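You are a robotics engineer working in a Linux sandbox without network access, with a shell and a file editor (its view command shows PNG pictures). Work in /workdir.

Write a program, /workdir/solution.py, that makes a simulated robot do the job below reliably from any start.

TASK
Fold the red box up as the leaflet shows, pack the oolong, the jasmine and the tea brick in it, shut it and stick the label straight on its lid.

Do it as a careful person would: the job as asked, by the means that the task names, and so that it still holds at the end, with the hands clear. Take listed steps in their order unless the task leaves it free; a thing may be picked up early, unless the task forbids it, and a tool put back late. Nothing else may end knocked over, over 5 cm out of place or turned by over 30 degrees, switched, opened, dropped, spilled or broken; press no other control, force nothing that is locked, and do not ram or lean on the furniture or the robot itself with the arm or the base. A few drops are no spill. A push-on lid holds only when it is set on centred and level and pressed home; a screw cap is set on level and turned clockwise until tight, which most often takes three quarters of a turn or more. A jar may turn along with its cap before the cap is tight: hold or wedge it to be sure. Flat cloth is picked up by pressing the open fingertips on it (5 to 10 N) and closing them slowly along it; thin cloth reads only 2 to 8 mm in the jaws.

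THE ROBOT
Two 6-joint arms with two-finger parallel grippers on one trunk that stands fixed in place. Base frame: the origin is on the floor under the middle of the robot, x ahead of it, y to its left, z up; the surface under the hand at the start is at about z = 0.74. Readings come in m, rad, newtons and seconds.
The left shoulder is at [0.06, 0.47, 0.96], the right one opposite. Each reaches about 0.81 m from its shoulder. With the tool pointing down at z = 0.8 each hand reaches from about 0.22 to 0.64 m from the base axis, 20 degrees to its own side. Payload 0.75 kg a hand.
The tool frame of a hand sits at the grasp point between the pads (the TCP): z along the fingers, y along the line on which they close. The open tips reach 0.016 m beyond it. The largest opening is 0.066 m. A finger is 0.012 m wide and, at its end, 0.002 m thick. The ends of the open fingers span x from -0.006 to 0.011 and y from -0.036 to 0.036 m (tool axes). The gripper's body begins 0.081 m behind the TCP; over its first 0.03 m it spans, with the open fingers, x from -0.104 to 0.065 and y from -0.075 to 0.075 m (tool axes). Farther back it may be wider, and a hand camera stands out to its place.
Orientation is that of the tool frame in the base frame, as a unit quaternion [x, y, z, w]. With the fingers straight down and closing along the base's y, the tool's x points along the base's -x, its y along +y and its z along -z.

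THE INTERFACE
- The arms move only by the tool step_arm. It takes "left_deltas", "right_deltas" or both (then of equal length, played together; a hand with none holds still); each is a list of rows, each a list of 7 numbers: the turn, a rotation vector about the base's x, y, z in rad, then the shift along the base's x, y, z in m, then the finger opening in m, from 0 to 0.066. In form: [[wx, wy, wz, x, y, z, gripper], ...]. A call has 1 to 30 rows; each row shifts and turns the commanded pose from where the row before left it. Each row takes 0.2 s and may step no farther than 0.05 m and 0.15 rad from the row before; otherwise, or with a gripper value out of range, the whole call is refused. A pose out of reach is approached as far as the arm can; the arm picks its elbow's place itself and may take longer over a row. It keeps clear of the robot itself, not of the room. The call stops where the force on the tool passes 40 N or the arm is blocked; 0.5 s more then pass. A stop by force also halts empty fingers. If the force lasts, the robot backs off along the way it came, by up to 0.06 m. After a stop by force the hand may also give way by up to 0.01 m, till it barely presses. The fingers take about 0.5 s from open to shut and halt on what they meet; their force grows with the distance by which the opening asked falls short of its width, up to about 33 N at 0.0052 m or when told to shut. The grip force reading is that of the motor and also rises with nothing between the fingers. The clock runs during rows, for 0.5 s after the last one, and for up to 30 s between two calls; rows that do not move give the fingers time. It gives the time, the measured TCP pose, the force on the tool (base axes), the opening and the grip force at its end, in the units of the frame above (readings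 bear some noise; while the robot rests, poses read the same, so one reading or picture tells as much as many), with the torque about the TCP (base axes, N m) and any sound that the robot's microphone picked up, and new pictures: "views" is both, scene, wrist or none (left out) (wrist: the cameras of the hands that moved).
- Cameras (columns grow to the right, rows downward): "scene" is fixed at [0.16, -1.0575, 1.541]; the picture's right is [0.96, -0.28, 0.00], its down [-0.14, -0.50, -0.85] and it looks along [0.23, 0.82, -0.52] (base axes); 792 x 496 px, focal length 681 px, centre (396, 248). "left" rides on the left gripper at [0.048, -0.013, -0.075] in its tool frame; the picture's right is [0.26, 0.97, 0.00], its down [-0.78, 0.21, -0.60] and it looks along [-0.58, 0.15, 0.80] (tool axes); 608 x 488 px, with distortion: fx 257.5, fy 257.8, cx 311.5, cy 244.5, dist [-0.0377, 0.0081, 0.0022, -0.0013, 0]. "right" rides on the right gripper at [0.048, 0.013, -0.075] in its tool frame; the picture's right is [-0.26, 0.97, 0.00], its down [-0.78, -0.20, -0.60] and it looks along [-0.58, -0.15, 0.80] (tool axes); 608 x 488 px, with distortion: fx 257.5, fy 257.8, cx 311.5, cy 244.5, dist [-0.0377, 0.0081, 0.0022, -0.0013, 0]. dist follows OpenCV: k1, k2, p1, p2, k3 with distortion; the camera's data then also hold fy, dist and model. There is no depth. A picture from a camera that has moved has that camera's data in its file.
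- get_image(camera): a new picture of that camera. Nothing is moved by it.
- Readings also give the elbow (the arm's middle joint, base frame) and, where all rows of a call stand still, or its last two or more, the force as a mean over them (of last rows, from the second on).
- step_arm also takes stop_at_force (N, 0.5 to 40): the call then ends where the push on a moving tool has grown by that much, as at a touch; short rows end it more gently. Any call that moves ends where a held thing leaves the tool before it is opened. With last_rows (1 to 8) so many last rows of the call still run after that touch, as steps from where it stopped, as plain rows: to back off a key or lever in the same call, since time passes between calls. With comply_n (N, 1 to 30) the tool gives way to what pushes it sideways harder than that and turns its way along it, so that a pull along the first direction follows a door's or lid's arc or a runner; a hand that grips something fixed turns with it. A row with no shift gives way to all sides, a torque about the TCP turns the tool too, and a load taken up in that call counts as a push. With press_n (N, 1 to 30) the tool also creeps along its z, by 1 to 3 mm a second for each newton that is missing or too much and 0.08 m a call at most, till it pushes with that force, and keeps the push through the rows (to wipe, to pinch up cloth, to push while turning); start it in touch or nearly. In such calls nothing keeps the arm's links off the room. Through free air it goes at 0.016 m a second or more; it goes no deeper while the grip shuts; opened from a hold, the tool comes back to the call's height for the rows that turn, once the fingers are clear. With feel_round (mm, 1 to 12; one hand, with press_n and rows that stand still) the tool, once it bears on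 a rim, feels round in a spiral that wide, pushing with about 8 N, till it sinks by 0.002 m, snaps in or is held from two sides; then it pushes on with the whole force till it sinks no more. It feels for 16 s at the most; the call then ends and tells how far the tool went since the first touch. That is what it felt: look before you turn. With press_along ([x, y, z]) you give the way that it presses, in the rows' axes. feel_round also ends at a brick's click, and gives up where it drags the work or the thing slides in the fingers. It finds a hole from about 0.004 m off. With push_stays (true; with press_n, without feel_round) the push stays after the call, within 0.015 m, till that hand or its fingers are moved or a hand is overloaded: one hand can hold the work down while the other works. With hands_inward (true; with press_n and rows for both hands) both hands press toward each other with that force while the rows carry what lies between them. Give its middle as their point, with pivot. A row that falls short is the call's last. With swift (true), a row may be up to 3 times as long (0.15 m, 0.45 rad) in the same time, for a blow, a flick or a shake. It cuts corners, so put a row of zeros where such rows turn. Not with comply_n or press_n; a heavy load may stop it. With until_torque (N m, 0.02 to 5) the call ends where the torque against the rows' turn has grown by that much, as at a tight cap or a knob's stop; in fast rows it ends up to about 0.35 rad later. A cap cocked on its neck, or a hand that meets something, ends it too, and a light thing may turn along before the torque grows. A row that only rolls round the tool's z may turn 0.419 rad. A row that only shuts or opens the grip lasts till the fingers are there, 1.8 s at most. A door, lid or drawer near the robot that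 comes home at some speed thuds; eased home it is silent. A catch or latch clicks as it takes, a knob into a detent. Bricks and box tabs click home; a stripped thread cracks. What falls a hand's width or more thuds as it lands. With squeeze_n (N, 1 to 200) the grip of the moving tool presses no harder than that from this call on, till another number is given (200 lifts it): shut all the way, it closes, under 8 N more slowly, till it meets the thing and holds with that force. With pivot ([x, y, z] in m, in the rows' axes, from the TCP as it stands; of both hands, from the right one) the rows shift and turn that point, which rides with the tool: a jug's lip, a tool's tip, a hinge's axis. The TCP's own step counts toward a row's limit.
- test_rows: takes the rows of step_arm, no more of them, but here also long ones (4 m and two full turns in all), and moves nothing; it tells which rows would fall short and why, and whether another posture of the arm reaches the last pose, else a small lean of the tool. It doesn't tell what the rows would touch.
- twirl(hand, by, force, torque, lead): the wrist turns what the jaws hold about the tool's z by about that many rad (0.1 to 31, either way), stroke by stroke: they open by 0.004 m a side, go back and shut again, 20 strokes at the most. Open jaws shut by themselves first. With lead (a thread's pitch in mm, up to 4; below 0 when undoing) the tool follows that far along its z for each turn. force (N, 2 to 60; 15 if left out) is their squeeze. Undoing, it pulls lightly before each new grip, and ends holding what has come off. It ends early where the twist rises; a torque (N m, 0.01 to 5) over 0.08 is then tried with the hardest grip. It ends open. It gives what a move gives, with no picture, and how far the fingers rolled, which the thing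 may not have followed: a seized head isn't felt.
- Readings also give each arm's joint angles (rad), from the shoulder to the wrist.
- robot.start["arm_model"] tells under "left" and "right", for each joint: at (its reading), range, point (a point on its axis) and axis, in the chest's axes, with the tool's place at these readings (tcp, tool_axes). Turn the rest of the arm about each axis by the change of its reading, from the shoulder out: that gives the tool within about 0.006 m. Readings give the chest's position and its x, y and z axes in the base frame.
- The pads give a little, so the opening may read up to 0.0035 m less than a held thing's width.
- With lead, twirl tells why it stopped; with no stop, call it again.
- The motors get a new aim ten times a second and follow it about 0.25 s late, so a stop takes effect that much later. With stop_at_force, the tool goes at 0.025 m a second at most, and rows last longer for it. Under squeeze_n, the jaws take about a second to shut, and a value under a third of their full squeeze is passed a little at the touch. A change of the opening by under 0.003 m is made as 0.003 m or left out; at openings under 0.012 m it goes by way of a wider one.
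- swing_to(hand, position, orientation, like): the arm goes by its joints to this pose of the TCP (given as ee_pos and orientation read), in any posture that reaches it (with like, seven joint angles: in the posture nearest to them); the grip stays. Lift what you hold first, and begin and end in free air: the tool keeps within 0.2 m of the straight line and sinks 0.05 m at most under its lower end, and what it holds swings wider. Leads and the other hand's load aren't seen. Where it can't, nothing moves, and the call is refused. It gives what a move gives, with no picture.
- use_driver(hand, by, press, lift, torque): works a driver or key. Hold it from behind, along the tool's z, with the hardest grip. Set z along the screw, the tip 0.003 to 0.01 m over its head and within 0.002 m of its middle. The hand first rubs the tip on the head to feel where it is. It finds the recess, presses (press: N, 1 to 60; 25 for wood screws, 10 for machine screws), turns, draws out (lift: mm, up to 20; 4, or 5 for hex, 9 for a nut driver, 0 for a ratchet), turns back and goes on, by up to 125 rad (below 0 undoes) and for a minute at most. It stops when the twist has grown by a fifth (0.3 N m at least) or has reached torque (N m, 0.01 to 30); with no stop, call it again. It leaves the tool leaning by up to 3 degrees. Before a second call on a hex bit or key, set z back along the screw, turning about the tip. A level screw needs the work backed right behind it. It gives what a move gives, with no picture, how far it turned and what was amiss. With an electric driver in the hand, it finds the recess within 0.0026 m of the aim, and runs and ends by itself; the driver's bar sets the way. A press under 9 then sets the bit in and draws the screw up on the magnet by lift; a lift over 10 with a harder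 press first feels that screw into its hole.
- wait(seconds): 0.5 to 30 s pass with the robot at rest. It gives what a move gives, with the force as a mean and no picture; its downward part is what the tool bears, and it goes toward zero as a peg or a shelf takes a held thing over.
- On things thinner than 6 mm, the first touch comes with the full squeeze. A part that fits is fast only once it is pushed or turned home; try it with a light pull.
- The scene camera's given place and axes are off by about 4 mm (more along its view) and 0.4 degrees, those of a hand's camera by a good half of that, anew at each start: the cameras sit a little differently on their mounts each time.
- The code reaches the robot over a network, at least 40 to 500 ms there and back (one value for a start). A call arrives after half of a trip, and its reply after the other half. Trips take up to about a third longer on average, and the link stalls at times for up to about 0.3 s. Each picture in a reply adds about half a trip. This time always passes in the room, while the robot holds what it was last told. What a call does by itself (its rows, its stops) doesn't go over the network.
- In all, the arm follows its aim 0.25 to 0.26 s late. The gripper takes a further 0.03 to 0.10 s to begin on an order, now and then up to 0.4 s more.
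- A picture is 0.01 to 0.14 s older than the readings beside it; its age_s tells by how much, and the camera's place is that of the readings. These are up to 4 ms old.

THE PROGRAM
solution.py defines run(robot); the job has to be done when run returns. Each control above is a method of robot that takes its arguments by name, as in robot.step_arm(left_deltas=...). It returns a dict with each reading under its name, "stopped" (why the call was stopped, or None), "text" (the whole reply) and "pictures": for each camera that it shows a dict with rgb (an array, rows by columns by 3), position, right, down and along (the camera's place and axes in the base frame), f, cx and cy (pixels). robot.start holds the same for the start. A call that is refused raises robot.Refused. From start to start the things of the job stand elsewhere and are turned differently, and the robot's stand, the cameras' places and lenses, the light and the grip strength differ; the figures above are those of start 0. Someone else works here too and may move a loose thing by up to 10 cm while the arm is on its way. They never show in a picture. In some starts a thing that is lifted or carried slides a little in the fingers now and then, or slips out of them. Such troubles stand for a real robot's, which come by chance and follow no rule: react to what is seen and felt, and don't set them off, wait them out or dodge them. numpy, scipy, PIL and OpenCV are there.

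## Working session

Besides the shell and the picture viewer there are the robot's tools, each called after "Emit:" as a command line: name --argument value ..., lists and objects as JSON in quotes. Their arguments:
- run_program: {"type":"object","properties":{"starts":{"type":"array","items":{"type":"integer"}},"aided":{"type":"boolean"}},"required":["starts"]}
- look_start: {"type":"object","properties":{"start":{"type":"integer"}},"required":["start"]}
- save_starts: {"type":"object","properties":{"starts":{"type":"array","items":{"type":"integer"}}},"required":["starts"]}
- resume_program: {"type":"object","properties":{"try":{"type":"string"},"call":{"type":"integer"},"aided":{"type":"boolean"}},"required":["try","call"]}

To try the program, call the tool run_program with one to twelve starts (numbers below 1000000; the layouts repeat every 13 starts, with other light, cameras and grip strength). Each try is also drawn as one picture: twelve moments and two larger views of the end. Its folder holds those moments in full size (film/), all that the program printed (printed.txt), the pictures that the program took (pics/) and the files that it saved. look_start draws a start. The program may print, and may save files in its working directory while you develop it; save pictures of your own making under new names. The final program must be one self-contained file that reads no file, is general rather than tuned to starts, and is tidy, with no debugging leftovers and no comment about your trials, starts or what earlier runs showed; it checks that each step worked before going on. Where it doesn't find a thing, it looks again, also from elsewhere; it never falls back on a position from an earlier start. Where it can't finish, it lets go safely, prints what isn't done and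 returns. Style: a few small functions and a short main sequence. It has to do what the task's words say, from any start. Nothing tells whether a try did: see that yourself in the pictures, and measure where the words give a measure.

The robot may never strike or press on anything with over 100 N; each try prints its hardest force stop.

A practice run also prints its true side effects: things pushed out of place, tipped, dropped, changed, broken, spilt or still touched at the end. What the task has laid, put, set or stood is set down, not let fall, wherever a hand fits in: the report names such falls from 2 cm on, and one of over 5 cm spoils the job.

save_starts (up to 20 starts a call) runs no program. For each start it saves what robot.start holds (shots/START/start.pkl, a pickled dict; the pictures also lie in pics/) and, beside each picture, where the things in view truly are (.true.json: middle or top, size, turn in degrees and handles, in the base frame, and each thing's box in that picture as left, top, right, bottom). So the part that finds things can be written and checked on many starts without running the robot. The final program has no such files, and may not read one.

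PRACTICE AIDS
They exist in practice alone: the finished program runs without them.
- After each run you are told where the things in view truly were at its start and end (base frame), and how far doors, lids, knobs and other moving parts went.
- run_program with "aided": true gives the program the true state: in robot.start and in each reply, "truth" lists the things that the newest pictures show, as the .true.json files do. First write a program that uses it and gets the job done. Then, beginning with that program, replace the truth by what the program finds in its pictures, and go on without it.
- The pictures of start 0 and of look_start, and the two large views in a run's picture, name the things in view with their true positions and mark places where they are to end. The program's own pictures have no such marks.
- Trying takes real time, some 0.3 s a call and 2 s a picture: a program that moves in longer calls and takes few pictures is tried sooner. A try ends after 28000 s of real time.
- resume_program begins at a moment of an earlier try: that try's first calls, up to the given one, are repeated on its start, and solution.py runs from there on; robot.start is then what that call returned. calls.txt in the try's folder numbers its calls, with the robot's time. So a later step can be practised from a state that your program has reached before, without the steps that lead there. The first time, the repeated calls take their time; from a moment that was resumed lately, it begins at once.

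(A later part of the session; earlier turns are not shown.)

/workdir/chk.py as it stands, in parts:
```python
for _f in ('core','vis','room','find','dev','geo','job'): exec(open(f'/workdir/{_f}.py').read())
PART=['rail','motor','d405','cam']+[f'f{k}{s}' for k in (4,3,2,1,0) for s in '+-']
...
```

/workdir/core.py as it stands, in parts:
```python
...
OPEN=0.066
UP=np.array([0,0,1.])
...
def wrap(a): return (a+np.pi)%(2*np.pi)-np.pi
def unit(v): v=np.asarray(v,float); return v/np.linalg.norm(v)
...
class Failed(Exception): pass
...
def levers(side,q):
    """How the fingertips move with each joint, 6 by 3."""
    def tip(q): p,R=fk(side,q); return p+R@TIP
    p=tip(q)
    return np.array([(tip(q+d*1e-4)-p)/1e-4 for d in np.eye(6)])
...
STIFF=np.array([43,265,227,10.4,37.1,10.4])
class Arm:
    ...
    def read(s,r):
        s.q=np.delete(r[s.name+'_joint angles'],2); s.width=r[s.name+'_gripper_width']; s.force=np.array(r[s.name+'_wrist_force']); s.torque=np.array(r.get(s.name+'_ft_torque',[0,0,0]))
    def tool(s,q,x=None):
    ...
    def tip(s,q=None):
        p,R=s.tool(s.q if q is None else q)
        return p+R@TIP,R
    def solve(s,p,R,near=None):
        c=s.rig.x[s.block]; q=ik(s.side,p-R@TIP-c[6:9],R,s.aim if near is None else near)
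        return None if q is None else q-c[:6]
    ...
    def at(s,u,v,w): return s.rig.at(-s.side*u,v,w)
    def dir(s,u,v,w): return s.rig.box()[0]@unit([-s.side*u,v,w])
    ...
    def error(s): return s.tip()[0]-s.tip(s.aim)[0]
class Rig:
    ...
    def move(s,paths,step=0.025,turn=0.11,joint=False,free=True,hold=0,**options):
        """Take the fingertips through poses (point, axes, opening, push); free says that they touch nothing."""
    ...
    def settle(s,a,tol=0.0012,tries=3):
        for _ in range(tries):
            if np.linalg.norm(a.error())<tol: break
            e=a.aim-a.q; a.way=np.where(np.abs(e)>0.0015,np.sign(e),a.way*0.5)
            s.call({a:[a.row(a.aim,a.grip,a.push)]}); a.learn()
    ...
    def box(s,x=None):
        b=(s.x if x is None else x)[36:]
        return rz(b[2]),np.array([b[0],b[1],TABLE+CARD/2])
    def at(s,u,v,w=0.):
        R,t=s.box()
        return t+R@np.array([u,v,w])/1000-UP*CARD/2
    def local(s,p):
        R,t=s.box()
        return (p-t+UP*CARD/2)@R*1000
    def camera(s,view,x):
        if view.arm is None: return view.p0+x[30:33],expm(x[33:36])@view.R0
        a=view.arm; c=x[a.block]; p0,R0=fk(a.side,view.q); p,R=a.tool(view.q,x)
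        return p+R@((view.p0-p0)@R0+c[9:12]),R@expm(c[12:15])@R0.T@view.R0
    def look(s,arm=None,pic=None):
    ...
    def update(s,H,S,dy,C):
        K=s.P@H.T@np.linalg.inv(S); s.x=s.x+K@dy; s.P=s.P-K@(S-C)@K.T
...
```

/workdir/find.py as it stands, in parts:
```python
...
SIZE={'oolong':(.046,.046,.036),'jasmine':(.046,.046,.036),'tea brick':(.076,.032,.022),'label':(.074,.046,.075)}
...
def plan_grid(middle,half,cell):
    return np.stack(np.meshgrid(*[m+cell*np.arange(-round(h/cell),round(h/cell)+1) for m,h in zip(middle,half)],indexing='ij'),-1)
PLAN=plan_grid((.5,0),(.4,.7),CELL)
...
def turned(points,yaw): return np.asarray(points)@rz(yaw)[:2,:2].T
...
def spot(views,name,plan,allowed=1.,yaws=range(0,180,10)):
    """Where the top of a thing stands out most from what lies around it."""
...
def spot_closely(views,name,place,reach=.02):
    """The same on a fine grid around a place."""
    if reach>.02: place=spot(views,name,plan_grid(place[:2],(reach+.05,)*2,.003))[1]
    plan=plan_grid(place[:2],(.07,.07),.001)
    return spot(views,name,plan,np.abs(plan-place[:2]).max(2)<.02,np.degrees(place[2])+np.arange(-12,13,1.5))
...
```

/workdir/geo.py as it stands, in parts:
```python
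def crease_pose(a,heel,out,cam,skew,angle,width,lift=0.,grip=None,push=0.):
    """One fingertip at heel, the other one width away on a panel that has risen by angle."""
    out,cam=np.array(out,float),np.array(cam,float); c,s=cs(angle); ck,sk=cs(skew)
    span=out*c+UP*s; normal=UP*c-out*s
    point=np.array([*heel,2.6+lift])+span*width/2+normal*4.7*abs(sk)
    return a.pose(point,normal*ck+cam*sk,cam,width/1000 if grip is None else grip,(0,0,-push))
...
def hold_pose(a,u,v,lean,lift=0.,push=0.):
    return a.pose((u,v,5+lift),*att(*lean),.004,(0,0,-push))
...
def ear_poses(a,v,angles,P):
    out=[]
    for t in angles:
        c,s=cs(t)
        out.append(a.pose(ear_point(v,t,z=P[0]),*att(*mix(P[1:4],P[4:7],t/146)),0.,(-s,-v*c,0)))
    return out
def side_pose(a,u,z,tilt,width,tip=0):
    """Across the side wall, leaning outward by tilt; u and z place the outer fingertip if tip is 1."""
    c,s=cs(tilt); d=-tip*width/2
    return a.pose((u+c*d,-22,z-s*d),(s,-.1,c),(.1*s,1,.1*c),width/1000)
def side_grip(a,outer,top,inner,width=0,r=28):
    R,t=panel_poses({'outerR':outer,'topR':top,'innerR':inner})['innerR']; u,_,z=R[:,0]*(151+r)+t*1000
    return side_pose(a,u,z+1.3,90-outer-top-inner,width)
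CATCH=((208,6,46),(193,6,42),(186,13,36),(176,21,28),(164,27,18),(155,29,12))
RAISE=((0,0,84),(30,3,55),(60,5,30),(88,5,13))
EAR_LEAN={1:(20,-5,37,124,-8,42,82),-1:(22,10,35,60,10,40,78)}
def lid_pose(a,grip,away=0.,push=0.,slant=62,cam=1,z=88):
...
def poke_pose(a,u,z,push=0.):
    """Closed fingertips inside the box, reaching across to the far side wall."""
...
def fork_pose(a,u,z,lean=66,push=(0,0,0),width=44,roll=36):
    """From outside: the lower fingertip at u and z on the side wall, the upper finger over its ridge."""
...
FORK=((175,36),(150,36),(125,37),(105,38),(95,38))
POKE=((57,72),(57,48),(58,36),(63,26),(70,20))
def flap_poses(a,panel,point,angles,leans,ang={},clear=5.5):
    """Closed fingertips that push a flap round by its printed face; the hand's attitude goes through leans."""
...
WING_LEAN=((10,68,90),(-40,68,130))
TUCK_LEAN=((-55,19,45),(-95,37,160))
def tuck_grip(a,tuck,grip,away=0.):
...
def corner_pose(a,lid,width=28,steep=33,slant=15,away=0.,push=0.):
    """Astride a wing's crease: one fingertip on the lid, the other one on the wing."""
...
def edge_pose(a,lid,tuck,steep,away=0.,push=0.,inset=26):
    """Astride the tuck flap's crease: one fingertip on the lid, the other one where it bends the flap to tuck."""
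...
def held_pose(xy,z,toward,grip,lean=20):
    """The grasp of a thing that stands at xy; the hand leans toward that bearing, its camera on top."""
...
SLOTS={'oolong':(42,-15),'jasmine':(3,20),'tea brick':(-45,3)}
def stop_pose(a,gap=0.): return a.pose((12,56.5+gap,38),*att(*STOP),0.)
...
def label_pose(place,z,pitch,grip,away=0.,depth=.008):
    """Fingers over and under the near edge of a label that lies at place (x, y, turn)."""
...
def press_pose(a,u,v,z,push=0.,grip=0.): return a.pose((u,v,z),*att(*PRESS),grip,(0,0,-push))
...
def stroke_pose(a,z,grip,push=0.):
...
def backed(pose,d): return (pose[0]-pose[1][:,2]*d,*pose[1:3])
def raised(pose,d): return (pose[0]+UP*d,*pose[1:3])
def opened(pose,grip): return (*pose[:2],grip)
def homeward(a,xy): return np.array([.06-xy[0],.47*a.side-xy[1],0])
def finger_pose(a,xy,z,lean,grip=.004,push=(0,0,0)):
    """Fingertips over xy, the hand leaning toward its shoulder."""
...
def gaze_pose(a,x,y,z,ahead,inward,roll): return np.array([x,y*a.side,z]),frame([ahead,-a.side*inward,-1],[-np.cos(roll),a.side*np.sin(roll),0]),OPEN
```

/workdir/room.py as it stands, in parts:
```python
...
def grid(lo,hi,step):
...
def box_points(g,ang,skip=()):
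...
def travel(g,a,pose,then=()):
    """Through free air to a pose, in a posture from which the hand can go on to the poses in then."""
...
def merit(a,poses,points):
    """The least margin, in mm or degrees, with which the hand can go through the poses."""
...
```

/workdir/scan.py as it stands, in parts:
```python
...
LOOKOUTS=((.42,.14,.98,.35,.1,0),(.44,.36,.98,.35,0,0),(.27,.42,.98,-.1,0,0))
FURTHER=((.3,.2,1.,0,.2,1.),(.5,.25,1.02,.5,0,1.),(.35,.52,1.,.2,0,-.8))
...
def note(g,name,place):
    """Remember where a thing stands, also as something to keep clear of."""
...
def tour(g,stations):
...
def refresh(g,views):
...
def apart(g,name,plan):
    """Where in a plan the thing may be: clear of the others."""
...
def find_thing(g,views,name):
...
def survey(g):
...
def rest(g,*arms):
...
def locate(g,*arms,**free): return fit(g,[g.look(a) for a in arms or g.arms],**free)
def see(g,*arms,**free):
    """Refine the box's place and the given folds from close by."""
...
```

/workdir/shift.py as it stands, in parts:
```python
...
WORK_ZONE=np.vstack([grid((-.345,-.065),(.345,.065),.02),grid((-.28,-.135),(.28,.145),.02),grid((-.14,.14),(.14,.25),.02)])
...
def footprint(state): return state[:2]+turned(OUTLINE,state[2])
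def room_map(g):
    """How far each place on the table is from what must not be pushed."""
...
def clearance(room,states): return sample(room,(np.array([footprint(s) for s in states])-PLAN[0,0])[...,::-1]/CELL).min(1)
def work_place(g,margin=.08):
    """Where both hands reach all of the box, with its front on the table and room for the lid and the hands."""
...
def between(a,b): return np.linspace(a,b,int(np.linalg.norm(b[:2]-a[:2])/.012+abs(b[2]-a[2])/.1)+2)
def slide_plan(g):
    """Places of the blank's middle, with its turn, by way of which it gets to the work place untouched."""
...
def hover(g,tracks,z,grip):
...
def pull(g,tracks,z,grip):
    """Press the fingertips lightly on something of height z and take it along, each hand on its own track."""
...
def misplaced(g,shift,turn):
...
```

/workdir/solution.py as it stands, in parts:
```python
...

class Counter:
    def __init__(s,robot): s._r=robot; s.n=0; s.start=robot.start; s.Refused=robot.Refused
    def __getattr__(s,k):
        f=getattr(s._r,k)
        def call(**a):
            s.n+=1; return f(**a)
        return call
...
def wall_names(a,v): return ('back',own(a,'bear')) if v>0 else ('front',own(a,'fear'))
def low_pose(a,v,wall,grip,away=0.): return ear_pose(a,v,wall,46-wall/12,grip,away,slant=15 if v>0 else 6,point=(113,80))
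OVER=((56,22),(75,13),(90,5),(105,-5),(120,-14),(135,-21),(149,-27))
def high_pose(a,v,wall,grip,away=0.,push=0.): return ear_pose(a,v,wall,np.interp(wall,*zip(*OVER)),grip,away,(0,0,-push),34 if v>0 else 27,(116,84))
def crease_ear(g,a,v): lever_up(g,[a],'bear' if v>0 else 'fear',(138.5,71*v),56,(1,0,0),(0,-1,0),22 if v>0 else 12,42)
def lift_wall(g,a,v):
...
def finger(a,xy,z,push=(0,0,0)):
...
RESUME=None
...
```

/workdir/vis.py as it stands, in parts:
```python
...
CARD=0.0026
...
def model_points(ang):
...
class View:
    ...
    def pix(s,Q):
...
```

```bash
cd /workdir; cat > carry.py <<'E'
# ---------------------------------------------------------------- carrying the tea
def hand_for(g,name): return g.left if g.things[name][1]>-.15 else g.right
def grip_height(name): return .008 if name=='tea brick' else .022
def nearest(points,others): return KDTree(np.asarray(others)[:,:2]).query(np.asarray(points)[:,:2])[0]
def look_again(g,name,views,reach):
    """Find a thing near where it was; returns how far off it is, or None if it is not to be seen."""
    old=g.things[name]; plan=plan_grid(old[:2],(reach+.05,)*2,.003)
    score,place=spot(views,name,plan,apart(g,name,plan)&(np.abs(plan-old[:2]).max(2)<reach))
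    if score<(.6 if name=='label' else .5 if name=='tea brick' else .27): return None
    place=spot_closely(views,name,place)[1]; place[2]=old[2]+wrap(2*(place[2]-old[2]))/2
    note(g,name,place)
    return np.linalg.norm(place[:2]-old[:2])
def seek(g,a,name):
    """Look for a thing from above its last place, then all over the table."""
    x=g.things[name]; xy=x[:2]+homeward(a,x)[:2]*max(0,1-.5/np.linalg.norm(homeward(a,x))); views=[]
    for d in (-.04,.04):
        travel(g,a,finger_pose(a,xy+(0,d),.22,12,OPEN)); views.append(g.look(a))
    if look_again(g,name,views,.14) is not None: return
    for b in g.arms: travel(g,b,gaze_pose(b,*LOOKOUTS[0]))
    for stations in (LOOKOUTS,FURTHER):
        views+=tour(g,stations)
        if find_thing(g,views,name): return
    raise Failed(f'the {name} is not to be found')
def carry_poses(g,name,to,toward,bearing,lean):
    """From over the thing to where it is set down; into the box by way of its side."""
    start=g.things[name]; z=grip_height(name); a=hand_for(g,name); inside=np.abs(g.local(np.r_[to[:2],0])[:2]).max()<80
    via=g.at(-.16e3*a.side,-35) if inside else to
    crowd=np.vstack([p for n,p in g.fixed.items() if n!=name])
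    lift=.014 if nearest(np.linspace(start[:2],via[:2],20),crowd).min()>.055 else .046
    way=[(start,.055,toward,OPEN),(start,0,toward,OPEN),(start,lift,toward,0),(via,lift,bearing,0)]
    way+=[(via,.067,bearing,0),(to,.067,bearing,0),(to,CARD-.001,bearing,0)] if inside else [(to,-.001,bearing,0)]
    return [held_pose(xy,z+up,b,grip,lean) for xy,up,b,grip in way]
def choose_grasp(g,name,to,bearings,leans):
    """The best margin for carrying a thing, and the bearings and lean of the hand that give it."""
    a=hand_for(g,name); points=np.vstack([box_points(g,g.ang),*(p for n,p in g.fixed.items() if n!=name)])
    towards=g.things[name][2]+np.radians(range(0,360,180 if name=='tea brick' else 20))
    def margin(poses): return min(merit(a,poses,points),25)
    grasps=sorted(((margin(carry_poses(g,name,to,t,t,lean)[:2]),t,lean) for t in towards for lean in leans),reverse=True)[:8]
    options=[(min(m,margin(carry_poses(g,name,to,t,b,lean)))+.2*m-abs(wrap(b-t)),(t,b,lean)) for m,t,lean in grasps for b in bearings]
    return max(options)
def carry(g,name,to,grasp):
    """Take a thing up and set it down at to. Returns False if it has moved or slipped, having found it anew."""
    a=hand_for(g,name); poses=carry_poses(g,name,to,*grasp); turn=g.things[name][2]
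    travel(g,a,poses[0],poses[1:]); off=look_again(g,name,[g.look(a)],.05)
    if off is None: seek(g,a,name)
    if off is None or off>.02 or (name=='tea brick' and abs(g.things[name][2]-turn)>.3): return False
    poses=carry_poses(g,name,to,grasp[0]+(g.things[name][2]-turn)*(name=='tea brick'),*grasp[1:])
    try:
        g.move({a:poses[:2]},step=.012); g.settle(a)
        g.move({a:opened(poses[1],0)},free=False,hold=4,squeeze_n=25); a.load=.045
        for way,step in ((poses[2:3],.012),(poses[3:-1],.02),(poses[-1:],.01)):
            if not .017<a.width<.051: raise Failed(f'the {name} is not in the hand')
            g.move({a:way},free=False,step=step); g.things[name]=np.r_[a.tip()[0][:2],0]
    except Failed:
        back_off(g,a); seek(g,a,name)
        return False
    loose=opened(poses[-1],a.width+.008); a.load=0
    g.move({a:loose},free=False,hold=2,squeeze_n=200); g.move({a:raised(loose,.06)},step=.015)
    note(g,name,np.r_[to[:2],grasp[1]]); g.move({a:opened(raised(loose,.075),OPEN)})
    if look_again(g,name,[g.look(a)],.03) is None: seek(g,a,name)
    return True
def back_off(g,a):
    """Stop pushing, let go and rise straight up."""
    p,R=a.tip(); a.load=0
    g.move({a:(p,R,min(a.width+.02,OPEN))},free=False,hold=3,squeeze_n=200)
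    for up in (UP*.07-R[:,2]*.03,UP*.07,-R[:,2]*.07):
        if a.solve(p+up,R) is not None: return g.move({a:(p+up,R)},free=False,step=.015)
def parking(g,name,zone):
    """The nearest bare place within easy reach, out of the zone and away from all else."""
    a=hand_for(g,name); places=PLAN[::3,::3][cv2.erode(g.free.astype(np.uint8),np.ones((19,19)))[::3,::3]>0]
    reach=np.linalg.norm(places-(.06,.47*a.side),axis=1); crowd=np.vstack([p for n,p in g.fixed.items() if n!=name])
    places=places[(np.abs(reach-.38)<.11)&(nearest(places,zone)>.06)&(nearest(places,crowd)>.085)]
    if not len(places): raise Failed(f'there is no room to put the {name} aside')
    return places[np.linalg.norm(places-g.things[name][:2],axis=1).argmin()]
def fetch(g,name,zone):
    """Make a thing easier to grasp: move its neighbour away, or else draw it nearer under the fingertips."""
    a=hand_for(g,name); x=g.things[name]; track=[x[:2]+unit(homeward(a,x))[:2]*d for d in np.arange(0,.13,.012)]
    for other in SLOTS:
        if other!=name and not packed(g,other) and nearest(track,g.fixed[other]).min()<.06: return park(g,other,np.vstack([zone,track]),False)
    hover(g,{a:track},SIZE[name][2],.016); pull(g,{a:track},SIZE[name][2],.016)
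    note(g,name,np.r_[track[-1],x[2]]); seek(g,a,name)
def park(g,name,zone,may_fetch=True):
    for _ in range(6):
        to=parking(g,name,zone); margin,grasp=choose_grasp(g,name,to,np.radians(range(0,360,45)),(0,20,35))
        if margin<2 and may_fetch: fetch(g,name,zone)
        elif carry(g,name,to,grasp): return
    raise Failed(f'the {name} cannot be put aside')
def clear_away(g,zone):
    """Put aside what stands in the zone; says whether anything did."""
    names=[name for name in SLOTS if nearest(g.fixed[name],zone).min()<.025]
    for name in sorted(names,key=lambda name:g.things[name][0]):
        if nearest(g.fixed[name],zone).min()<.025: park(g,name,zone)
    return bool(names)
def packed(g,name):
    u,v,_=g.local(np.r_[g.things[name][:2],0])
    return abs(u)<60 and abs(v)<30
def pack(g,name):
    zone=g.x[36:38]+turned(grid((-.2,-.1),(.2,.1),.02),g.x[38])
    for _ in range(6):
        rest(g,*g.arms); locate(g,lid=5)
        if packed(g,name): return
        to=g.at(*SLOTS[name]); margin,grasp=choose_grasp(g,name,to,[g.x[38]-np.pi/2],(20,))
        if margin<2: park(g,name,zone)
        elif carry(g,name,to,grasp) and packed(g,name): return
    raise Failed(f'the {name} does not go into the box')
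def pack_tea(g):
    for name in SLOTS: pack(g,name)
    rest(g,*g.arms); locate(g,lid=5)
E
cat > job.py <<'E'
# ---------------------------------------------------------------- folding
def own(a,name): return name+a.name[0].upper()
def mark(g,tag,*arms): pass
def insist(g,what,action,done,tries=3):
    """Try an action until done says that it has worked."""
    for _ in range(tries):
        try: action()
        except Failed:
            for a in g.arms: back_off(g,a)
        if done(): return
    raise Failed(what)
def folds(g,**free):
    """Stand back and measure the given folds."""
    rest(g,*g.arms); locate(g,**free)
    return [g.ang[name] for name in free]
def pinch(g,a,pose):
    g.move({a:pose},free=False,hold=2,squeeze_n=200)
    if not .001<a.width<.0045: raise Failed('the card is not between the fingers')
def lever_up(g,arms,name,edge,skew,span=56,angle=42):
    """Pin the card with one finger and roll the panel up by its edge with the other."""
    heel=np.array(edge)-(span,0); roll={a:-3.5 for a in arms}; wide=span+4; tight=(span-8)/1000
    def pose(turn,width,**k): return {a:crease_pose(a,heel,(1,0,0),(0,-1,0),skew,roll[a]+turn,width,**k) for a in arms}
    def path(way,**k): g.move({a:[w[a] for w in way] for a in arms},free=False,**k)
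    for _ in range(3):
        was=g.x[36:38].copy()
        for a in arms: travel(g,a,pose(0,wide,lift=60)[a],[pose(k,wide)[a] for k in (0,angle)])
        locate(g,*arms)
        if np.linalg.norm(g.x[36:38]-was)<.015: break
    g.move(pose(0,wide,lift=22),step=.015); see(g,*arms)
    g.move(pose(0,wide,lift=8),step=.004)
    for a in arms: g.settle(a)
    g.move(pose(0,wide,lift=1,push=11),free=False)
    for _ in range(9):
        outer=[a for a in arms if a.torque@np.cross(UP,a.dir(1,0,0))<.25]
        if not outer: break
        for a in outer: roll[a]+=.6
        g.move(pose(0,wide,lift=1,push=11),free=False)
    path([pose(k,span,lift=1,push=11,grip=tight) for k in (0,0,0,0,0,.5,1,2,4)],squeeze_n=6)
    path([pose(angle,span-3,lift=1,push=11,grip=tight)],turn=.06,squeeze_n=7,hold=3); mark(g,'levered',*arms)
    path([pose(angle*.6,span-2,lift=1,push=8,grip=tight)],turn=.1)
    path([pose(angle*.6,wide,lift=k) for k in (2,6,30)],step=.012,squeeze_n=200)
    g.move(pose(0,wide,lift=60),step=.02,turn=.14)
    g.ang.update({own(a,name):15 for a in arms})
def crease(g,arms,name,edge,skew):
    """Bend a flat panel so that it stands off the table far enough for a finger."""
    def flat(): return [a for a in arms if g.ang.get(own(a,name),0)<11]
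    def done(): return min(folds(g,**{own(a,name):10 for a in arms}))>=11
    insist(g,'a flap does not come up off the table',lambda:lever_up(g,flat(),name,edge,skew),done,4)
def crease_flaps(g):
    crease(g,g.arms,'inner',(201,-25),14); crease(g,[g.left],'fear',(138.5,-71),12); crease(g,[g.left],'bear',(138.5,71),22)
def hold(g,a,u,v,lean):
    travel(g,a,hold_pose(a,u,v,lean,90),[hold_pose(a,u,v,lean)]); see(g,a)
    g.move({a:hold_pose(a,u,v,lean,8)},step=.015); g.move({a:hold_pose(a,u,v,lean,0,11)},free=False)
def let_go(g,a):
    p,R=a.tip(a.aim); g.move({a:[(p+UP*.002,R),(p+UP*.09,R)]},free=False,step=.02); rest(g,a)
def wall_names(a,v): return ('back',own(a,'bear')) if v>0 else ('front',own(a,'fear'))
def lift_wall(g,v):
    """Take a long wall by its ear and bend it part of the way up."""
    a,b=g.arms; name,ear=wall_names(a,v); top=64 if v>0 else 54
    hold(g,b,-5,10*v,(-25,20,0))
    travel(g,a,low_pose(a,v,0,.044,50),[low_pose(a,v,w,0) for w in (0,30,top)]); see(g,a,**{ear:4})
    g.move({a:low_pose(a,v,0,.044,20)},step=.012); see(g,a,**{ear:4})
    g.move({a:low_pose(a,v,0,.044,2)},step=.008); pinch(g,a,low_pose(a,v,0,0))
    g.move({a:[low_pose(a,v,w,0) for w in np.linspace(0,top,5)]},free=False,turn=.08); mark(g,'lifted',b)
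    g.move({a:low_pose(a,v,top*.62,0)},free=False,turn=.08)
    g.move({a:low_pose(a,v,top*.62,.04)},free=False,hold=1); g.move({a:low_pose(a,v,top*.62,.04,55)},step=.015)
    g.ang[name]=top*.5; g.ang[ear]=24; let_go(g,b)
def turn_wall(g,v):
    """Take the half raised wall by its ear and bend it far over, so that it springs back to upright."""
    a,b=g.arms; name,ear=wall_names(a,v); first=np.clip(g.ang[name]+22,50,90); way=[w for w,_ in OVER if w>first+8]
    hold(g,b,*((-5,10,(-25,20,0)) if v>0 else (0,-5,(-40,19,128))))
    travel(g,a,high_pose(a,v,first+6,.056,55),[high_pose(a,v,w,0) for w in way]); see(g,a,**{name:4,ear:4})
    g.move({a:high_pose(a,v,first,.056,20)},step=.012); see(g,a,**{name:4,ear:4})
    g.move({a:high_pose(a,v,first,.056)},step=.008); pinch(g,a,high_pose(a,v,first+6,0))
    g.ang[name]=first+6; let_go(g,b)
    g.move({a:[high_pose(a,v,w,0,push=4) for w in way]},free=False,turn=.09); mark(g,'over',b)
    g.move({a:[high_pose(a,v,w,0) for w,_ in OVER[:1:-1]]},free=False,turn=.12)
    g.move({a:high_pose(a,v,90,.05)},free=False,hold=1); g.move({a:high_pose(a,v,90,.05,60)},step=.015)
    g.ang[name]=80; g.ang[ear]=0
def raise_walls(g):
    for action,v,least in ((lift_wall,-1,16),(lift_wall,1,16),(turn_wall,1,68),(turn_wall,-1,68)):
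        name,ear=wall_names(g.left,v)
        insist(g,f'the {name} wall does not come up',lambda:action(g,v),lambda:folds(g,**{name:10,ear:6})[0]>least)
def sweep(g,a,poses,limit=6):
    """Push along the poses with as much force as it takes to keep up with them."""
    force=0
    for p,R,grip,n in poses:
        g.move({a:(p,R,grip,n*force)},free=False,step=.012)
        J=levers(a.side,a.q)@n
        force=float(np.clip(force-a.error()@n/(J@(J/STIFF)),0,limit))
def push_round(g,a,poses,name,**free):
    """Push a flap far round with closed fingertips, so that it springs back to a right angle."""
    first=poses(-31)[0]; arc=poses(0,25,50,75,95,115,132,146,146)
    travel(g,a,backed(first,.055),[first,*arc])
    if free: see(g,a,**free)
    g.move({a:first[:3]},step=.012); sweep(g,a,arc); mark(g,name,a)
    way=[p[:3] for p in poses(130,110,90,70,55)]
    g.move({a:way+[backed(way[-1],.06)]},free=False,step=.012); g.ang[name]=82
def stroke_ears(g,a):
    """Draw two folded ears down between the pads, which pulls the long walls upright, and hold the box there."""
    travel(g,a,raised(stroke_pose(a,18,.036),.055),[stroke_pose(a,3,0)]); see(g,a,back=4,front=4)
    g.move({a:stroke_pose(a,19,.036)},step=.012); g.settle(a)
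    g.move({a:stroke_pose(a,19,.014)},free=False,hold=2); g.move({a:stroke_pose(a,19,0)},free=False,hold=9,squeeze_n=4)
    g.move({a:[stroke_pose(a,8,0,5),stroke_pose(a,6,0,11)]},free=False,step=.004); mark(g,'stroked',a)
def unstroke(g,a):
    g.move({a:stroke_pose(a,8,0)},free=False); g.move({a:stroke_pose(a,8,.03)},free=False,hold=2,squeeze_n=200)
    g.move({a:raised(stroke_pose(a,8,.03),.07)},step=.015)
def fold_ear_pair(g,a):
    b=g.other(a)
    if a is g.left: hold(g,b,76,-9,(-52,16,145))
    else: stroke_ears(g,b)
    for v in (1,-1):
        wall,ear=wall_names(a,v)
        if g.ang.get(ear,0)<68: push_round(g,a,lambda *angles:ear_poses(a,v,angles,EAR_LEAN[v]),ear,**{ear:5,wall:3})
    (let_go if a is g.left else unstroke)(g,b)
def fold_ears(g):
    for a in g.arms:
        free={own(a,'bear'):12,own(a,'fear'):12,'back':6,'front':6}
        insist(g,'an ear does not fold in',lambda:fold_ear_pair(g,a),lambda:min(folds(g,**free)[:2])>=68)
def hold_lid(g,a):
    travel(g,a,lid_pose(a,.05,75),[lid_pose(a,0)]); g.move({a:lid_pose(a,.05)},step=.015); g.settle(a)
    pinch(g,a,lid_pose(a,0)); g.move({a:lid_pose(a,0,push=4)},free=False); g.ang.update(back=90,lid=0)
def release_lid(g,a):
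    g.move({a:[lid_pose(a,0),lid_pose(a,.05),lid_pose(a,.05)]},free=False); g.move({a:lid_pose(a,.05,80)},step=.015)
def side_names(a): return [own(a,n) for n in ('outer','top','inner')]
def raise_side(g,a):
    """Catch the creased inner wall and by it bend the outer wall up."""
    names=side_names(a); catch=[side_pose(a,u,z,6,w,1) for u,z,w in CATCH]; up=[side_grip(a,*k) for k in RAISE]
    travel(g,a,raised(catch[0],.05),catch+up); see(g,a,**{names[2]:4})
    g.move({a:raised(catch[0],.006)},step=.012); g.settle(a)
    g.move({a:catch},step=.005,free=False); pinch(g,a,up[0])
    g.move({a:up[1:]},free=False,step=.01); mark(g,'raised',a)
    back=side_grip(a,58,3,24); g.move({a:[side_grip(a,72,4,18),back]},free=False,step=.012)
    g.move({a:opened(back,.05)},free=False,hold=1); g.move({a:raised(opened(back,.05),.045)})
    g.ang.update(zip(names,(50,3,25)))
def fork_side(g,a):
    """Push the side wall upright with one finger and roll its top over with the other."""
    names=side_names(a); way=[fork_pose(a,*k) for k in FORK]
    travel(g,a,raised(backed(way[0],.008),.02),way); see(g,a,**dict(zip(names,(6,3,6)))); g.move({a:way[0]}); g.settle(a)
    g.move({a:way[1:]},free=False,step=.008)
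    g.move({a:[fork_pose(a,94,28,push=(-1,0,-2)),fork_pose(a,94,22,push=(-1,0,-4))]},free=False,step=.004); mark(g,'fork',a)
    g.ang.update(zip(names,(90,25,85)))
def latch_side(g,a):
    """Press the ridge down while the other hand strokes the inner wall home, until its tabs click."""
    b=g.other(a); way=[poke_pose(b,*k) for k in POKE]
    travel(g,b,raised(way[0],.03),way); g.move({b:way},free=False,step=.007)
    for down,side in ((10,1),(10,1),(11,2),(13,1),(13,3)):
        g.move({a:fork_pose(a,94,21,push=(-side,0,-4)),b:poke_pose(b,80,24,side)},free=False,step=.004)
        g.move({a:fork_pose(a,93,18,push=(-side,0,-down)),b:poke_pose(b,83,11,side)},free=False,step=.002,hold=1); mark(g,'press',b)
        if g.clicks: break
        g.move({b:[poke_pose(b,76,13),poke_pose(b,74,24)],a:fork_pose(a,94,20,push=(0,0,-down))},free=False,step=.004)
    g.move({b:poke_pose(b,74,16),a:fork_pose(a,95,20,push=(0,0,-4))},free=False)
    g.move({b:[way[-1],way[1],raised(way[0],.04)]},free=False,step=.015); g.move({a:[fork_pose(a,99,30),fork_pose(a,150,55)]},free=False)
    g.ang.update(zip(side_names(a),(89.5,93,86) if g.clicks else (62,30,65)))
def fold_side(g,a):
    b=g.other(a); hold_lid(g,b)
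    if g.ang.get(own(a,'outer'),0)<30: raise_side(g,a)
    fork_side(g,a); release_lid(g,b); latch_side(g,a)
def fold_sides(g):
    for a in g.arms[::-1]:
        def done(): return folds(g,lid=4,**({} if g.clicks else dict(zip(side_names(a),(20,10,20))))) and g.clicks
        centre_box(g); g.clicks=0
        insist(g,f'the {a.name} wall does not latch',lambda:fold_side(g,a),done)
def centre_box(g):
    """Draw the open box back to the middle of both hands' reach if it has strayed."""
    g.goal=work_place(g,.062)
    for _ in range(3):
        if not misplaced(g,.018,90): return
        track=np.linspace(g.at(0,5)[:2],g.at(0,5)[:2]+g.goal[:2]-g.x[36:38],6)
        hover(g,{g.left:track},.002,.04); pull(g,{g.left:track},.002,.04); g.x[36:38]=g.goal[:2]; folds(g,lid=4)
# ---------------------------------------------------------------- shutting
def fold_flap(g,a,name):
    panel,point,leans=('tuck',(25,236),TUCK_LEAN) if name=='tuck' else ('wingR',(115,166),WING_LEAN)
    if g.ang.get(name,0)<60: push_round(g,a,lambda *angles:flap_poses(a,panel,point,angles,leans),name)
def push_flaps(g):
    L,R=g.arms
    hold_lid(g,R); fold_flap(g,L,'wingL'); fold_flap(g,L,'tuck')
    travel(g,L,tuck_grip(L,80,.05,55),[tuck_grip(L,80,0)]); see(g,L,tuck=8); tuck=g.ang['tuck']
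    g.move({L:tuck_grip(L,tuck,.05)},step=.012); pinch(g,L,tuck_grip(L,tuck,0)); release_lid(g,R)
    fold_flap(g,R,'wingR'); rest(g,R)
    g.move({L:[tuck_grip(L,tuck,.05)]*2},free=False); g.move({L:tuck_grip(L,tuck,.05,60)})
def fold_flaps(g):
    insist(g,'a flap of the lid does not fold in',lambda:push_flaps(g),lambda:min(folds(g,tuck=12,wingL=12,wingR=12,lid=6)[:3])>=60)
def crease_lid(g):
    """Pinch both wings flat, so that they stay in, and by them fold the lid most of the way down and back."""
    lid=g.ang.get('lid',0)
    def both(*k,**kw): return {a:corner_pose(a,*k,**kw) for a in g.arms}
    def pinched(lid,push=0.): return {a:(p[0],p[1],0.,p[3]) for a,p in both(lid,11.5,26,push=push).items()}
    for a in g.arms: travel(g,a,corner_pose(a,lid,45,away=50),[corner_pose(a,k,10,22) for k in (0,35,70)])
    g.move(both(lid,45),step=.012)
    for a in g.arms: g.settle(a)
    g.move(both(lid,19,29),free=False,step=.005)
    g.move(pinched(lid),free=False,hold=6,squeeze_n=8.5); mark(g,'pinched')
    g.move(pinched(lid,2.5),free=False); g.move(pinched(25,2.5),free=False,step=.008)
    g.move({a:[pinched(k)[a] for k in (48,72)] for a in g.arms},free=False,step=.008); mark(g,'72',g.left)
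    g.move({a:[pinched(k)[a] for k in (50,31)] for a in g.arms},free=False,step=.008)
    g.move({a:[corner_pose(a,31,22,28),corner_pose(a,30,44,38),corner_pose(a,28,48,38,away=60)] for a in g.arms},free=False,step=.01,squeeze_n=200)
    g.ang.update(lid=30,wingL=94,wingR=94)
def tuck_in(g):
    """With the other hand behind the box, bend the tuck flap in, lead it behind the front wall and press the lid down."""
    L,R=g.arms; lid=g.ang['lid']
    def go(*way,**k): g.move({L:[edge_pose(L,*w) for w in way]},free=False,step=.005,**k)
    travel(g,R,raised(stop_pose(R,12),.04),[stop_pose(R)]); g.move({R:[stop_pose(R,10),stop_pose(R)]},step=.01); g.settle(R)
    travel(g,L,edge_pose(L,lid,40,50,45),[edge_pose(L,*k) for k in ((lid,120,30),(69,112,34),(90,20,62))])
    g.move({L:edge_pose(L,lid,40,50)},step=.012); g.settle(L)
    go((lid+3,122,30),hold=1); go((max(lid+4,56),122,30),(63,120,31)); mark(g,'entry',R)
    go((69,112,34)); mark(g,'in',R); go((71,40,50),(90,20,62))
    go((91,20,62,0,12),hold=2); mark(g,'pressed',R); go((90,20,62))
    g.move({L:edge_pose(L,90,20,62,away=60),R:[stop_pose(R,10),raised(stop_pose(R,12),.05)]},free=False)
    g.ang.update(lid=80,tuck=90,wingL=90,wingR=90)
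def shut_lid(g):
    insist(g,'the lid does not bend',lambda:crease_lid(g),lambda:folds(g,lid=12,tuck=6,wingL=6,wingR=6)[0]>18)
    insist(g,'the lid does not stay shut',lambda:tuck_in(g),lambda:folds(g,lid=20)[0]>84)
    g.ang['lid']=90
# ---------------------------------------------------------------- labelling
LID=.0545
def take_label(g,a):
    """Pinch the label's free edge and peel it off the feeder."""
    travel(g,a,finger_pose(a,g.things['label'][:2]+unit(homeward(a,g.things['label']))[:2]*.03,.22,10,OPEN))
    if look_again(g,'label',[g.look(a)],.04) is None: seek(g,a,'label')
    place=g.things['label']; lid=np.r_[g.at(22,0)[:2],g.x[38]]
    def poses(pitch): return [label_pose(place,.076,pitch,.03,.04),label_pose(place,.076,pitch,.03),label_pose(place,.08,pitch,0,.012),label_pose(place,.095,pitch,0,.05),label_pose(lid,.11,32,0)]
    way=poses(max((16,24,32),key=lambda pitch:min(merit(a,poses(pitch),np.zeros((0,3))),14)-pitch/10))
    travel(g,a,way[0],way[1:]); g.move({a:way[1]},step=.008); g.settle(a)
    g.move({a:opened(way[1],0)},free=False,hold=3,squeeze_n=200); mark(g,'label shut',a)
    g.move({a:way[2]},free=False,step=.003); g.move({a:way[3]},free=False,step=.008)
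    del g.fixed['label']; g.move({a:way[4]},step=.03)
def stick_label(g):
    b,a=g.arms; take_label(g,a); Q=np.r_[g.at(22,-1)[:2],g.x[38]]
    travel(g,b,press_pose(b,10,10,130,grip=OPEN))
    g.move({a:label_pose(Q,.085,32,0)},step=.01); g.settle(a); mark(g,'label over',b)
    g.move({a:label_pose(Q,.064,32,0)},step=.003,free=False); mark(g,'label laid',b)
    g.move({b:press_pose(b,-18,12,64)},step=.012); g.move({b:press_pose(b,-18,12,54,6)},step=.004,free=False)
    g.move({a:label_pose(Q,.067,32,.008)},free=False,hold=3)
    out=label_pose(Q,.066,32,.008); out=(out[0]-g.box()[0][:,1]*.014,*out[1:])
    g.move({a:out},step=.002,free=False); g.move({a:raised(out,.06)},step=.008,free=False); rest(g,a); mark(g,'label free',a)
    g.move({b:press_pose(b,-18,12,55)},free=False)
    for u,v in ((-22,-14),(-50,-14),(-50,14),(6,14),(6,-14)):
        p=g.local(b.tip(b.aim)[0])
        g.move({b:[press_pose(b,-p[0],p[1],64),press_pose(b,u,v,64),press_pose(b,u,v,55)]},free=False,step=.008)
        g.move({b:press_pose(b,u,v,54,6)},free=False,hold=1); g.move({b:press_pose(b,u,v,55)},free=False)
    g.move({b:press_pose(b,u,v,120)},free=False); rest(g,b); locate(g,lid=5)
STEPS=(('finding the things',survey),('placing the blank',place_blank),('creasing the flaps',crease_flaps),('raising the long walls',raise_walls),
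       ('folding the ears in',fold_ears),('rolling the side walls in',fold_sides),('packing the tea',pack_tea),('folding the flaps of the lid',fold_flaps),
       ('shutting the lid',shut_lid),('sticking the label on',stick_label))
E
python3 - <<'E'
s=open('/workdir/old/job.py').read()
i=s.index("def low_pose"); j=s.index("def crease_ear")
open('/workdir/geo.py','a').write(s[i:j])
E
cat > dev.py <<'E'
# ================================================================ development hooks
import traceback,sys
NAMES={'front wall':'front','back wall':'back','lid':'lid','tuck flap':'tuck'}
for _w,_k in (('left','L'),('right','R')):
    NAMES.update({f'{_w} front ear':'fear'+_k,f'{_w} back ear':'bear'+_k,f'{_w} outer wall':'outer'+_k,f'{_w} wall top':'top'+_k,f'{_w} inner wall':'inner'+_k,f'{_w} lid wing':'wing'+_k})
def true_angles(T): return {NAMES[t['name'][8:]]:t['now'] for t in T or [] if 'now' in t}
def true_box(T):
    b=[t for t in T or [] if t['name']=='red box']
    return np.array([*b[0]['centre'][:2],np.radians(b[0]['yaw'])]) if b else None
def overlay(g,view):
    im=view.rgb[...,::-1].copy(); Rb,tb=g.box(); view.p,view.R=g.camera(view,g.x); Q=(model_points(g.ang)[0]@Rb.T+tb-view.p)@view.R
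    for p,z in zip(view.pix(Q),Q[:,2]):
        if z>0.01 and np.abs(p).max()<5000: cv2.circle(im,tuple(np.round(p).astype(int).tolist()),0,(255,255,0),-1)
    return im
class Counter:
    def __init__(s,robot): s._r=robot; s.n=0; s.start=robot.start; s.Refused=robot.Refused; s.seen={}; s.last=None
    def truth(s,age=3): return [t for n,t in s.seen.values() if n>s.n-age]
    def __getattr__(s,k):
        f=getattr(s._r,k)
        def call(**a):
            s.n+=1; r=f(**a); s.last=r
            if k=='get_image': s.seen.update({t['name']:(s.n,t) for t in r.get('truth') or []})
            if r.get('stopped'): log('STOPPED',r['stopped'][:110])
            for l in r['text'].split('\n'):
                if 'heard' in l: log('SOUND',l)
            return r
        return call
G=[None]; LOUD=[0]
def log(*a): print(G[0].robot.n if G[0] else '',*a)
def ints(x): return '('+' '.join(f'{v:.0f}' for v in x)+')'
def boxerr(g,T):
    t=true_box(T)
    if t is None: return ''
    e=g.x[36:]-t; tilt=[x['tilt'] for x in T if x['name']=='red box'][0]
    return 'box'+ints([*t[:2]*1000,np.degrees(t[2])])+' err'+ints([*e[:2]*1000,np.degrees(wrap(e[2]))])+(f' tilt{tilt}' if tilt>1 else '')
def hands(g): return ' '.join(f'{a.name[0]}{ints(g.local(a.tip()[0]))}e{ints(a.error()@g.box()[0]*1000)}w{a.width*1000:.1f}' for a in g.arms if a.tip()[0][2]<0.89)
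def mark(g,tag,*arms):
    for a in arms: cv2.imwrite(f'm{g.robot.n:04d}{a.name[0]}_{tag.replace(" ","")}.jpg',g.look(a).rgb[...,::-1])
    T=g.robot.truth(len(arms)); A=true_angles(T); lab=[t for t in T if t['name']=='label' and tag.startswith('label')]
    log(' *',tag,*[f'{k}={x:.0f}' for k,x in sorted(A.items()) if abs(x)>2],boxerr(g,T),hands(g),*[ints([*g.local(np.array(t['centre'])),t['yaw'],t['tilt']]) for t in lab])
def hook(name,after=None,before=None,where=None):
    where=globals() if where is None else where; old=where[name]
    def new(*a,**k):
        if before: before(*a,**k)
        try: r=old(*a,**k)
        except Failed as e:
            if not getattr(e,'told',0): log('FAILED in',name,':',e,hands(G[0])); e.told=1
            raise
        if after: after(r,*a,**k)
        return r
    where[name]=new
def _fit(score,g,views,**free):
    T=g.robot.truth(len(views)); A=true_angles(T)
    log(f'  fit {score:.2f}',*[f'{k}={g.ang.get(k,0):.0f}/{A.get(k,np.nan):.0f}' for k in free],boxerr(g,T),*[f'!{k}={g.ang.get(k,0):.0f}/{x:.0f}' for k,x in A.items() if k not in free and abs(x-g.ang.get(k,0))>9])
    cv2.imwrite(f'o{g.robot.n:04d}.jpg',np.hstack([overlay(g,v) for v in views]))
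def _see(r,g,*arms,**free):
    T=g.robot.truth(len(arms)); A=true_angles(T); t=true_box(T)
    bad=t is not None and (np.abs((g.x[36:38]-t[:2])-getattr(g,'off',0)).max()>.004 or abs(wrap(g.x[38]-t[2]))>.04)
    if bad or any(abs(g.ang.get(k,0)-A[k])>7 for k in free if k in A): log('  see',*[a.name[0] for a in arms],*[f'{k}={g.ang.get(k,0):.0f}/{A.get(k,np.nan):.0f}' for k in free],boxerr(g,T))
def _off(score,g,views,**free):
    t=true_box(g.robot.truth(len(views)))
    if t is not None: g.off=g.x[36:38]-t[:2]
def _again(r,g,name,views,reach):
    t=g.robot.seen.get(name); x=g.things[name]
    log('  look',name,r if r is None else round(r*1000),ints([*x[:2]*1000,np.degrees(x[2])]),t and ints([*(x[:2]-t[1]['centre'][:2])*1000,t[1]['centre'][2]*1000,t[1]['yaw'],t[1]['tilt']]))
hook('fit',_off); hook('fit',_fit); hook('see',_see); hook('look_again',_again)
hook('survey',lambda r,g:log('goal',ints([*g.goal[:2]*1000]),'edge',round(g.edge,3),*[n[0]+ints([*x[:2]*1000,np.degrees(x[2])]) for n,x in g.things.items()]))
hook('choose_grasp',lambda r,g,name,to,*k:log(' grasp',name,ints(to[:2]*1000),round(r[0]),ints([*np.degrees(r[1][:2]),r[1][2]])))
hook('slide_blank',before=lambda g,a,b:log(' slide',*[ints([*s[:2]*1000,np.degrees(s[2])]) for s in (a,b)]))
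for _n in 'lever_up lift_wall turn_wall fold_ear_pair raise_side fork_side latch_side push_flaps crease_lid tuck_in take_label fetch seek back_off'.split():
    hook(_n,before=lambda g,*a,_n=_n:log(' >',_n,*[getattr(x,'name',x) for x in a if isinstance(x,(Arm,int,str))]))
for _n in 'pinch travel fold_side carry'.split(): hook(_n)
_move=Rig.move
def _loud(s,paths,*a,**k):
    try: _move(s,paths,*a,**k)
    except Failed as e:
        if not getattr(e,'told',0): log('FAILED in move from',sys._getframe(1).f_code.co_name,':',str(e)[:90],hands(s)); e.told=1
        raise
    if LOUD[0]: log('    ',*[f"{a.name[0]} F{ints(a.force@s.box()[0])} g{s.robot.last[a.name+'_finger_force']}" for a in paths],hands(s))
Rig.move=_loud
def ckpt(g,name,step=0):
    d=dict(n=g.robot.n,step=step,rig={k:v for k,v in g.__dict__.items() if k not in('robot','reply','left','right','arms')},arms=[{k:v for k,v in a.__dict__.items() if k!='rig'} for a in g.arms])
    d['rig']['fixed']={k:v.astype(np.float16 if k=='leaflet' else np.float32) for k,v in g.fixed.items()}
    import zlib; open(f'ck_{name}.pkl','wb').write(zlib.compress(pickle.dumps(d)))
def begin(robot):
    g=G[0]=Rig.__new__(Rig); robot=Counter(robot)
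    if not RESUME: g.__init__(robot); return g,0
    import zlib,base64; d=pickle.loads(zlib.decompress(base64.b64decode(RESUME))); g.__dict__.update(d['rig']); g.robot=robot; g.reply=robot.start; robot.n=d['n']
    g.fixed={k:v.astype(float) for k,v in g.fixed.items()}; g.left,g.right=g.arms=tuple(Arm.__new__(Arm) for _ in range(2))
    for a,s in zip(g.arms,d['arms']): a.__dict__.update(s); a.rig=g
    return g,d['step']
def steps(g,first,last=99):
    try:
        for k,(what,step) in enumerate(STEPS):
            if first<=k<last: log('STEP',k,what); ckpt(g,k,k); globals()[step.__name__](g)
        ckpt(g,'end',last); log('DONE')
    except Exception as e:
        log('GAVE UP',repr(e)[:200],[f'{f.name}:{f.lineno}' for f in traceback.extract_tb(e.__traceback__) if f.name not in('new','steps','<lambda>')][-4:])
    for a in (*g.arms,None): cv2.imwrite(f'z{a.name[0] if a else "s"}.jpg',overlay(g,g.look(a)))
    T=g.robot.truth(3); log('END',*[f'{k}={x:.0f}' for k,x in sorted(true_angles(T).items())],boxerr(g,T))
    t=true_box(T)
    if t is not None: log('END',*[x['name'][:5]+ints([*turned(x['centre'][:2]-t[:2],-t[2])*1000,x['centre'][2]*1000-740,(x['yaw']-np.degrees(t[2])+180)%360-180,x['tilt']]) for _,x in g.robot.seen.values() if x['name'] in SIZE])
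LAST=99
def run(robot): steps(*begin(robot),LAST)
E
cat > mk.sh <<'E'
# mk.sh [extra.py|-] [checkpoint.pkl]
cat core.py vis.py room.py find.py geo.py scan.py shift.py carry.py job.py dev.py > solution.py
python3 -c "
import sys,pickle,zlib,base64
f=sys.argv[1] if len(sys.argv)>1 else None
print('RESUME='+(repr(base64.b64encode(open(f,'rb').read())) if f else 'None'))
if f: print('resume at call',pickle.loads(zlib.decompress(open(f,'rb').read()))['n'],file=sys.stderr)" $2 >> solution.py
[ -f "$1" ] && cat $1 >> solution.py
python3 -c "import ast;ast.parse(open('solution.py').read())"
E
cat > off.py <<'E'
for _f in 'core vis room find geo scan shift carry job'.split(): exec(open(f'/workdir/{_f}.py').read())
_d=open('/workdir/dev.py').read(); exec(_d[:_d.index('class Counter')])
def ints(x): return '('+' '.join(f'{v:.0f}' for v in x)+')'
class Fake:
    start={s+k:v for s in('left','right') for k,v in(('_joint angles',[.9,.2,0,1.3,0,1.6,.9]),('_gripper_width',.066),('_wrist_force',[0,0,0]))}
def load(k):
    d=pickle.load(open(f'/workdir/sv/{k}.pkl','rb')); g=Rig(Fake); V=[]
    for v in d['views']:
        a={'left':g.left,'right':g.right}.get(v['name'])
        if a: a.q,a.width=v['q'],v['width']
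        V.append(g.look(a,v['pic']))
    return g,V,d['truth']
def ready(k):
    g,V,T=load(k); g.x,g.P=pickle.load(open(f'/workdir/sv/c{k}.pkl','rb')); refresh(g,V); return g,V,T
def topview(im): return np.ascontiguousarray(im[::-1,::-1])
def thaw(f):
    import zlib; d=pickle.loads(zlib.decompress(open(f,'rb').read())); g=Rig(Fake); g.__dict__.update(d['rig']); g.fixed={k:v.astype(float) for k,v in g.fixed.items()}
    for a,s in zip(g.arms,d['arms']): a.__dict__.update(s)
    return g
E
cat > t_plan.py <<'E'
exec(open('off.py').read())
import sys
for k in map(int,sys.argv[1:]):
    g,V,T=ready(k); t0=time.time()
    find_blank=lambda g:V; rest=lambda *a:None
    survey(g); t1=time.time(); knots=slide_plan(g); t2=time.time(); room=room_map(g)
    print(k,'goal',ints(g.goal[:2]*1000),'label',round(np.degrees(wrap(g.things['label'][2]))),T['label']['yaw'],*[ints([*s[:2]*1000,np.degrees(s[2])]) for s in knots],'clear',round(1000*clearance(room,np.vstack([between(*l) for l in zip(knots,knots[1:])])).min()),f'{t1-t0:.1f}s {t2-t1:.1f}s')
    zone=np.vstack([*[footprint(s) for leg in zip(knots,knots[1:]) for s in between(*leg)],g.goal[:2]+turned(WORK_ZONE,g.goal[2])]); out=[]
    for n in sorted(SLOTS,key=lambda n:g.things[n][0]):
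        if nearest(g.fixed[n],zone).min()<.025:
            to=parking(g,n,zone); t0=time.time(); m,gr=choose_grasp(g,n,to,np.radians(range(0,360,45)),(0,20,35)); out.append(f'{n[0]}{ints(g.things[n][:2]*1000)}>{ints(to*1000)} {m:.0f}{ints([*np.degrees(gr[:2]),gr[2]])}'); note(g,n,np.r_[to,gr[1]])
    g.x[36:]=g.goal; g.ang=dict(back=90,front=90,**{n+s:v for s in 'LR' for n,v in dict(outer=90,top=90,inner=90,bear=90,fear=90).items()})
    for n in SLOTS:
        m,gr=choose_grasp(g,n,g.at(*SLOTS[n]),[g.x[38]-np.pi/2],(20,)); out.append(f'|{n[0]} {m:.0f}'); note(g,n,np.r_[g.at(*SLOTS[n])[:2],gr[1]])
    print('    ',*out)
E
time python3 t_plan.py 0 1 2 3 4 5 6 7 8 9 10 11 12
```

```text
0 goal (373 29) label -59 -59.0 (431 -43 -78) (413 27 -93) clear 11 2.2s 0.2s
     o(425 231)>(415 440) 30(320 315 20) j(459 333)>(535 410) 30(320 315 0) t(560 281)>(535 530) 22(258 270 20) |o 20 |j 2 |t 17
1 goal (373 56) label -105 -105.0 (423 -17 -121) (413 54 -93) clear 68 2.3s 0.2s
     j(301 225)>(340 470) 30(320 315 35) t(486 313)>(535 395) 25(272 270 0) o(577 261)>(460 500) 30(100 90 20) |o 20 |j 2 |t 17
2 goal (373 29) label -105 -105.0 (440 44 -100) (413 27 -93) clear 29 2.4s 0.1s
     o(271 237)>(340 440) 30(320 315 35) t(513 291)>(505 410) 25(254 270 0) |o 20 |j 3 |t 17
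3 goal (359 20) label -62 -61.0 (392 30 -114) (399 18 -93) clear 15 2.5s 0.2s
     o(263 318)>(340 440) 30(320 315 20) j(384 313)>(505 365) 30(320 315 20) t(526 264)>(445 485) 25(8 0 0) |o 20 |j 3 |t -49
4 goal (373 29) label -105 -104.0 (406 28 -94) (413 27 -93) clear 97 2.4s 0.1s
     t(443 264)>(505 410) 25(250 270 0) o(646 189)>(400 440) 22(180 225 35) |o 19 |j 3 |t 17
5 goal (373 29) label -84 -83.0 (515 -14 90) (413 27 267) clear 43 2.5s 0.7sTraceback (most recent call last):
  File "/workdir/t_plan.py", line 11, in <module>
    to=parking(g,n,zone); t0=time.time(); m,gr=choose_grasp(g,n,to,np.radians(range(0,360,45)),(0,20,35)); out.append(f'{n[0]}{ints(g.things[n][:2]*1000)}>{ints(to*1000)} {m:.0f}{ints([*np.degrees(gr[:2]),gr[2]])}'); note(g,n,np.r_[to,gr[1]])
  File "<string>", line 73, in parking
Failed: there is no room to put the oolong aside

real	0m27.065s
user	0m25.895s
sys	0m0.797s
```

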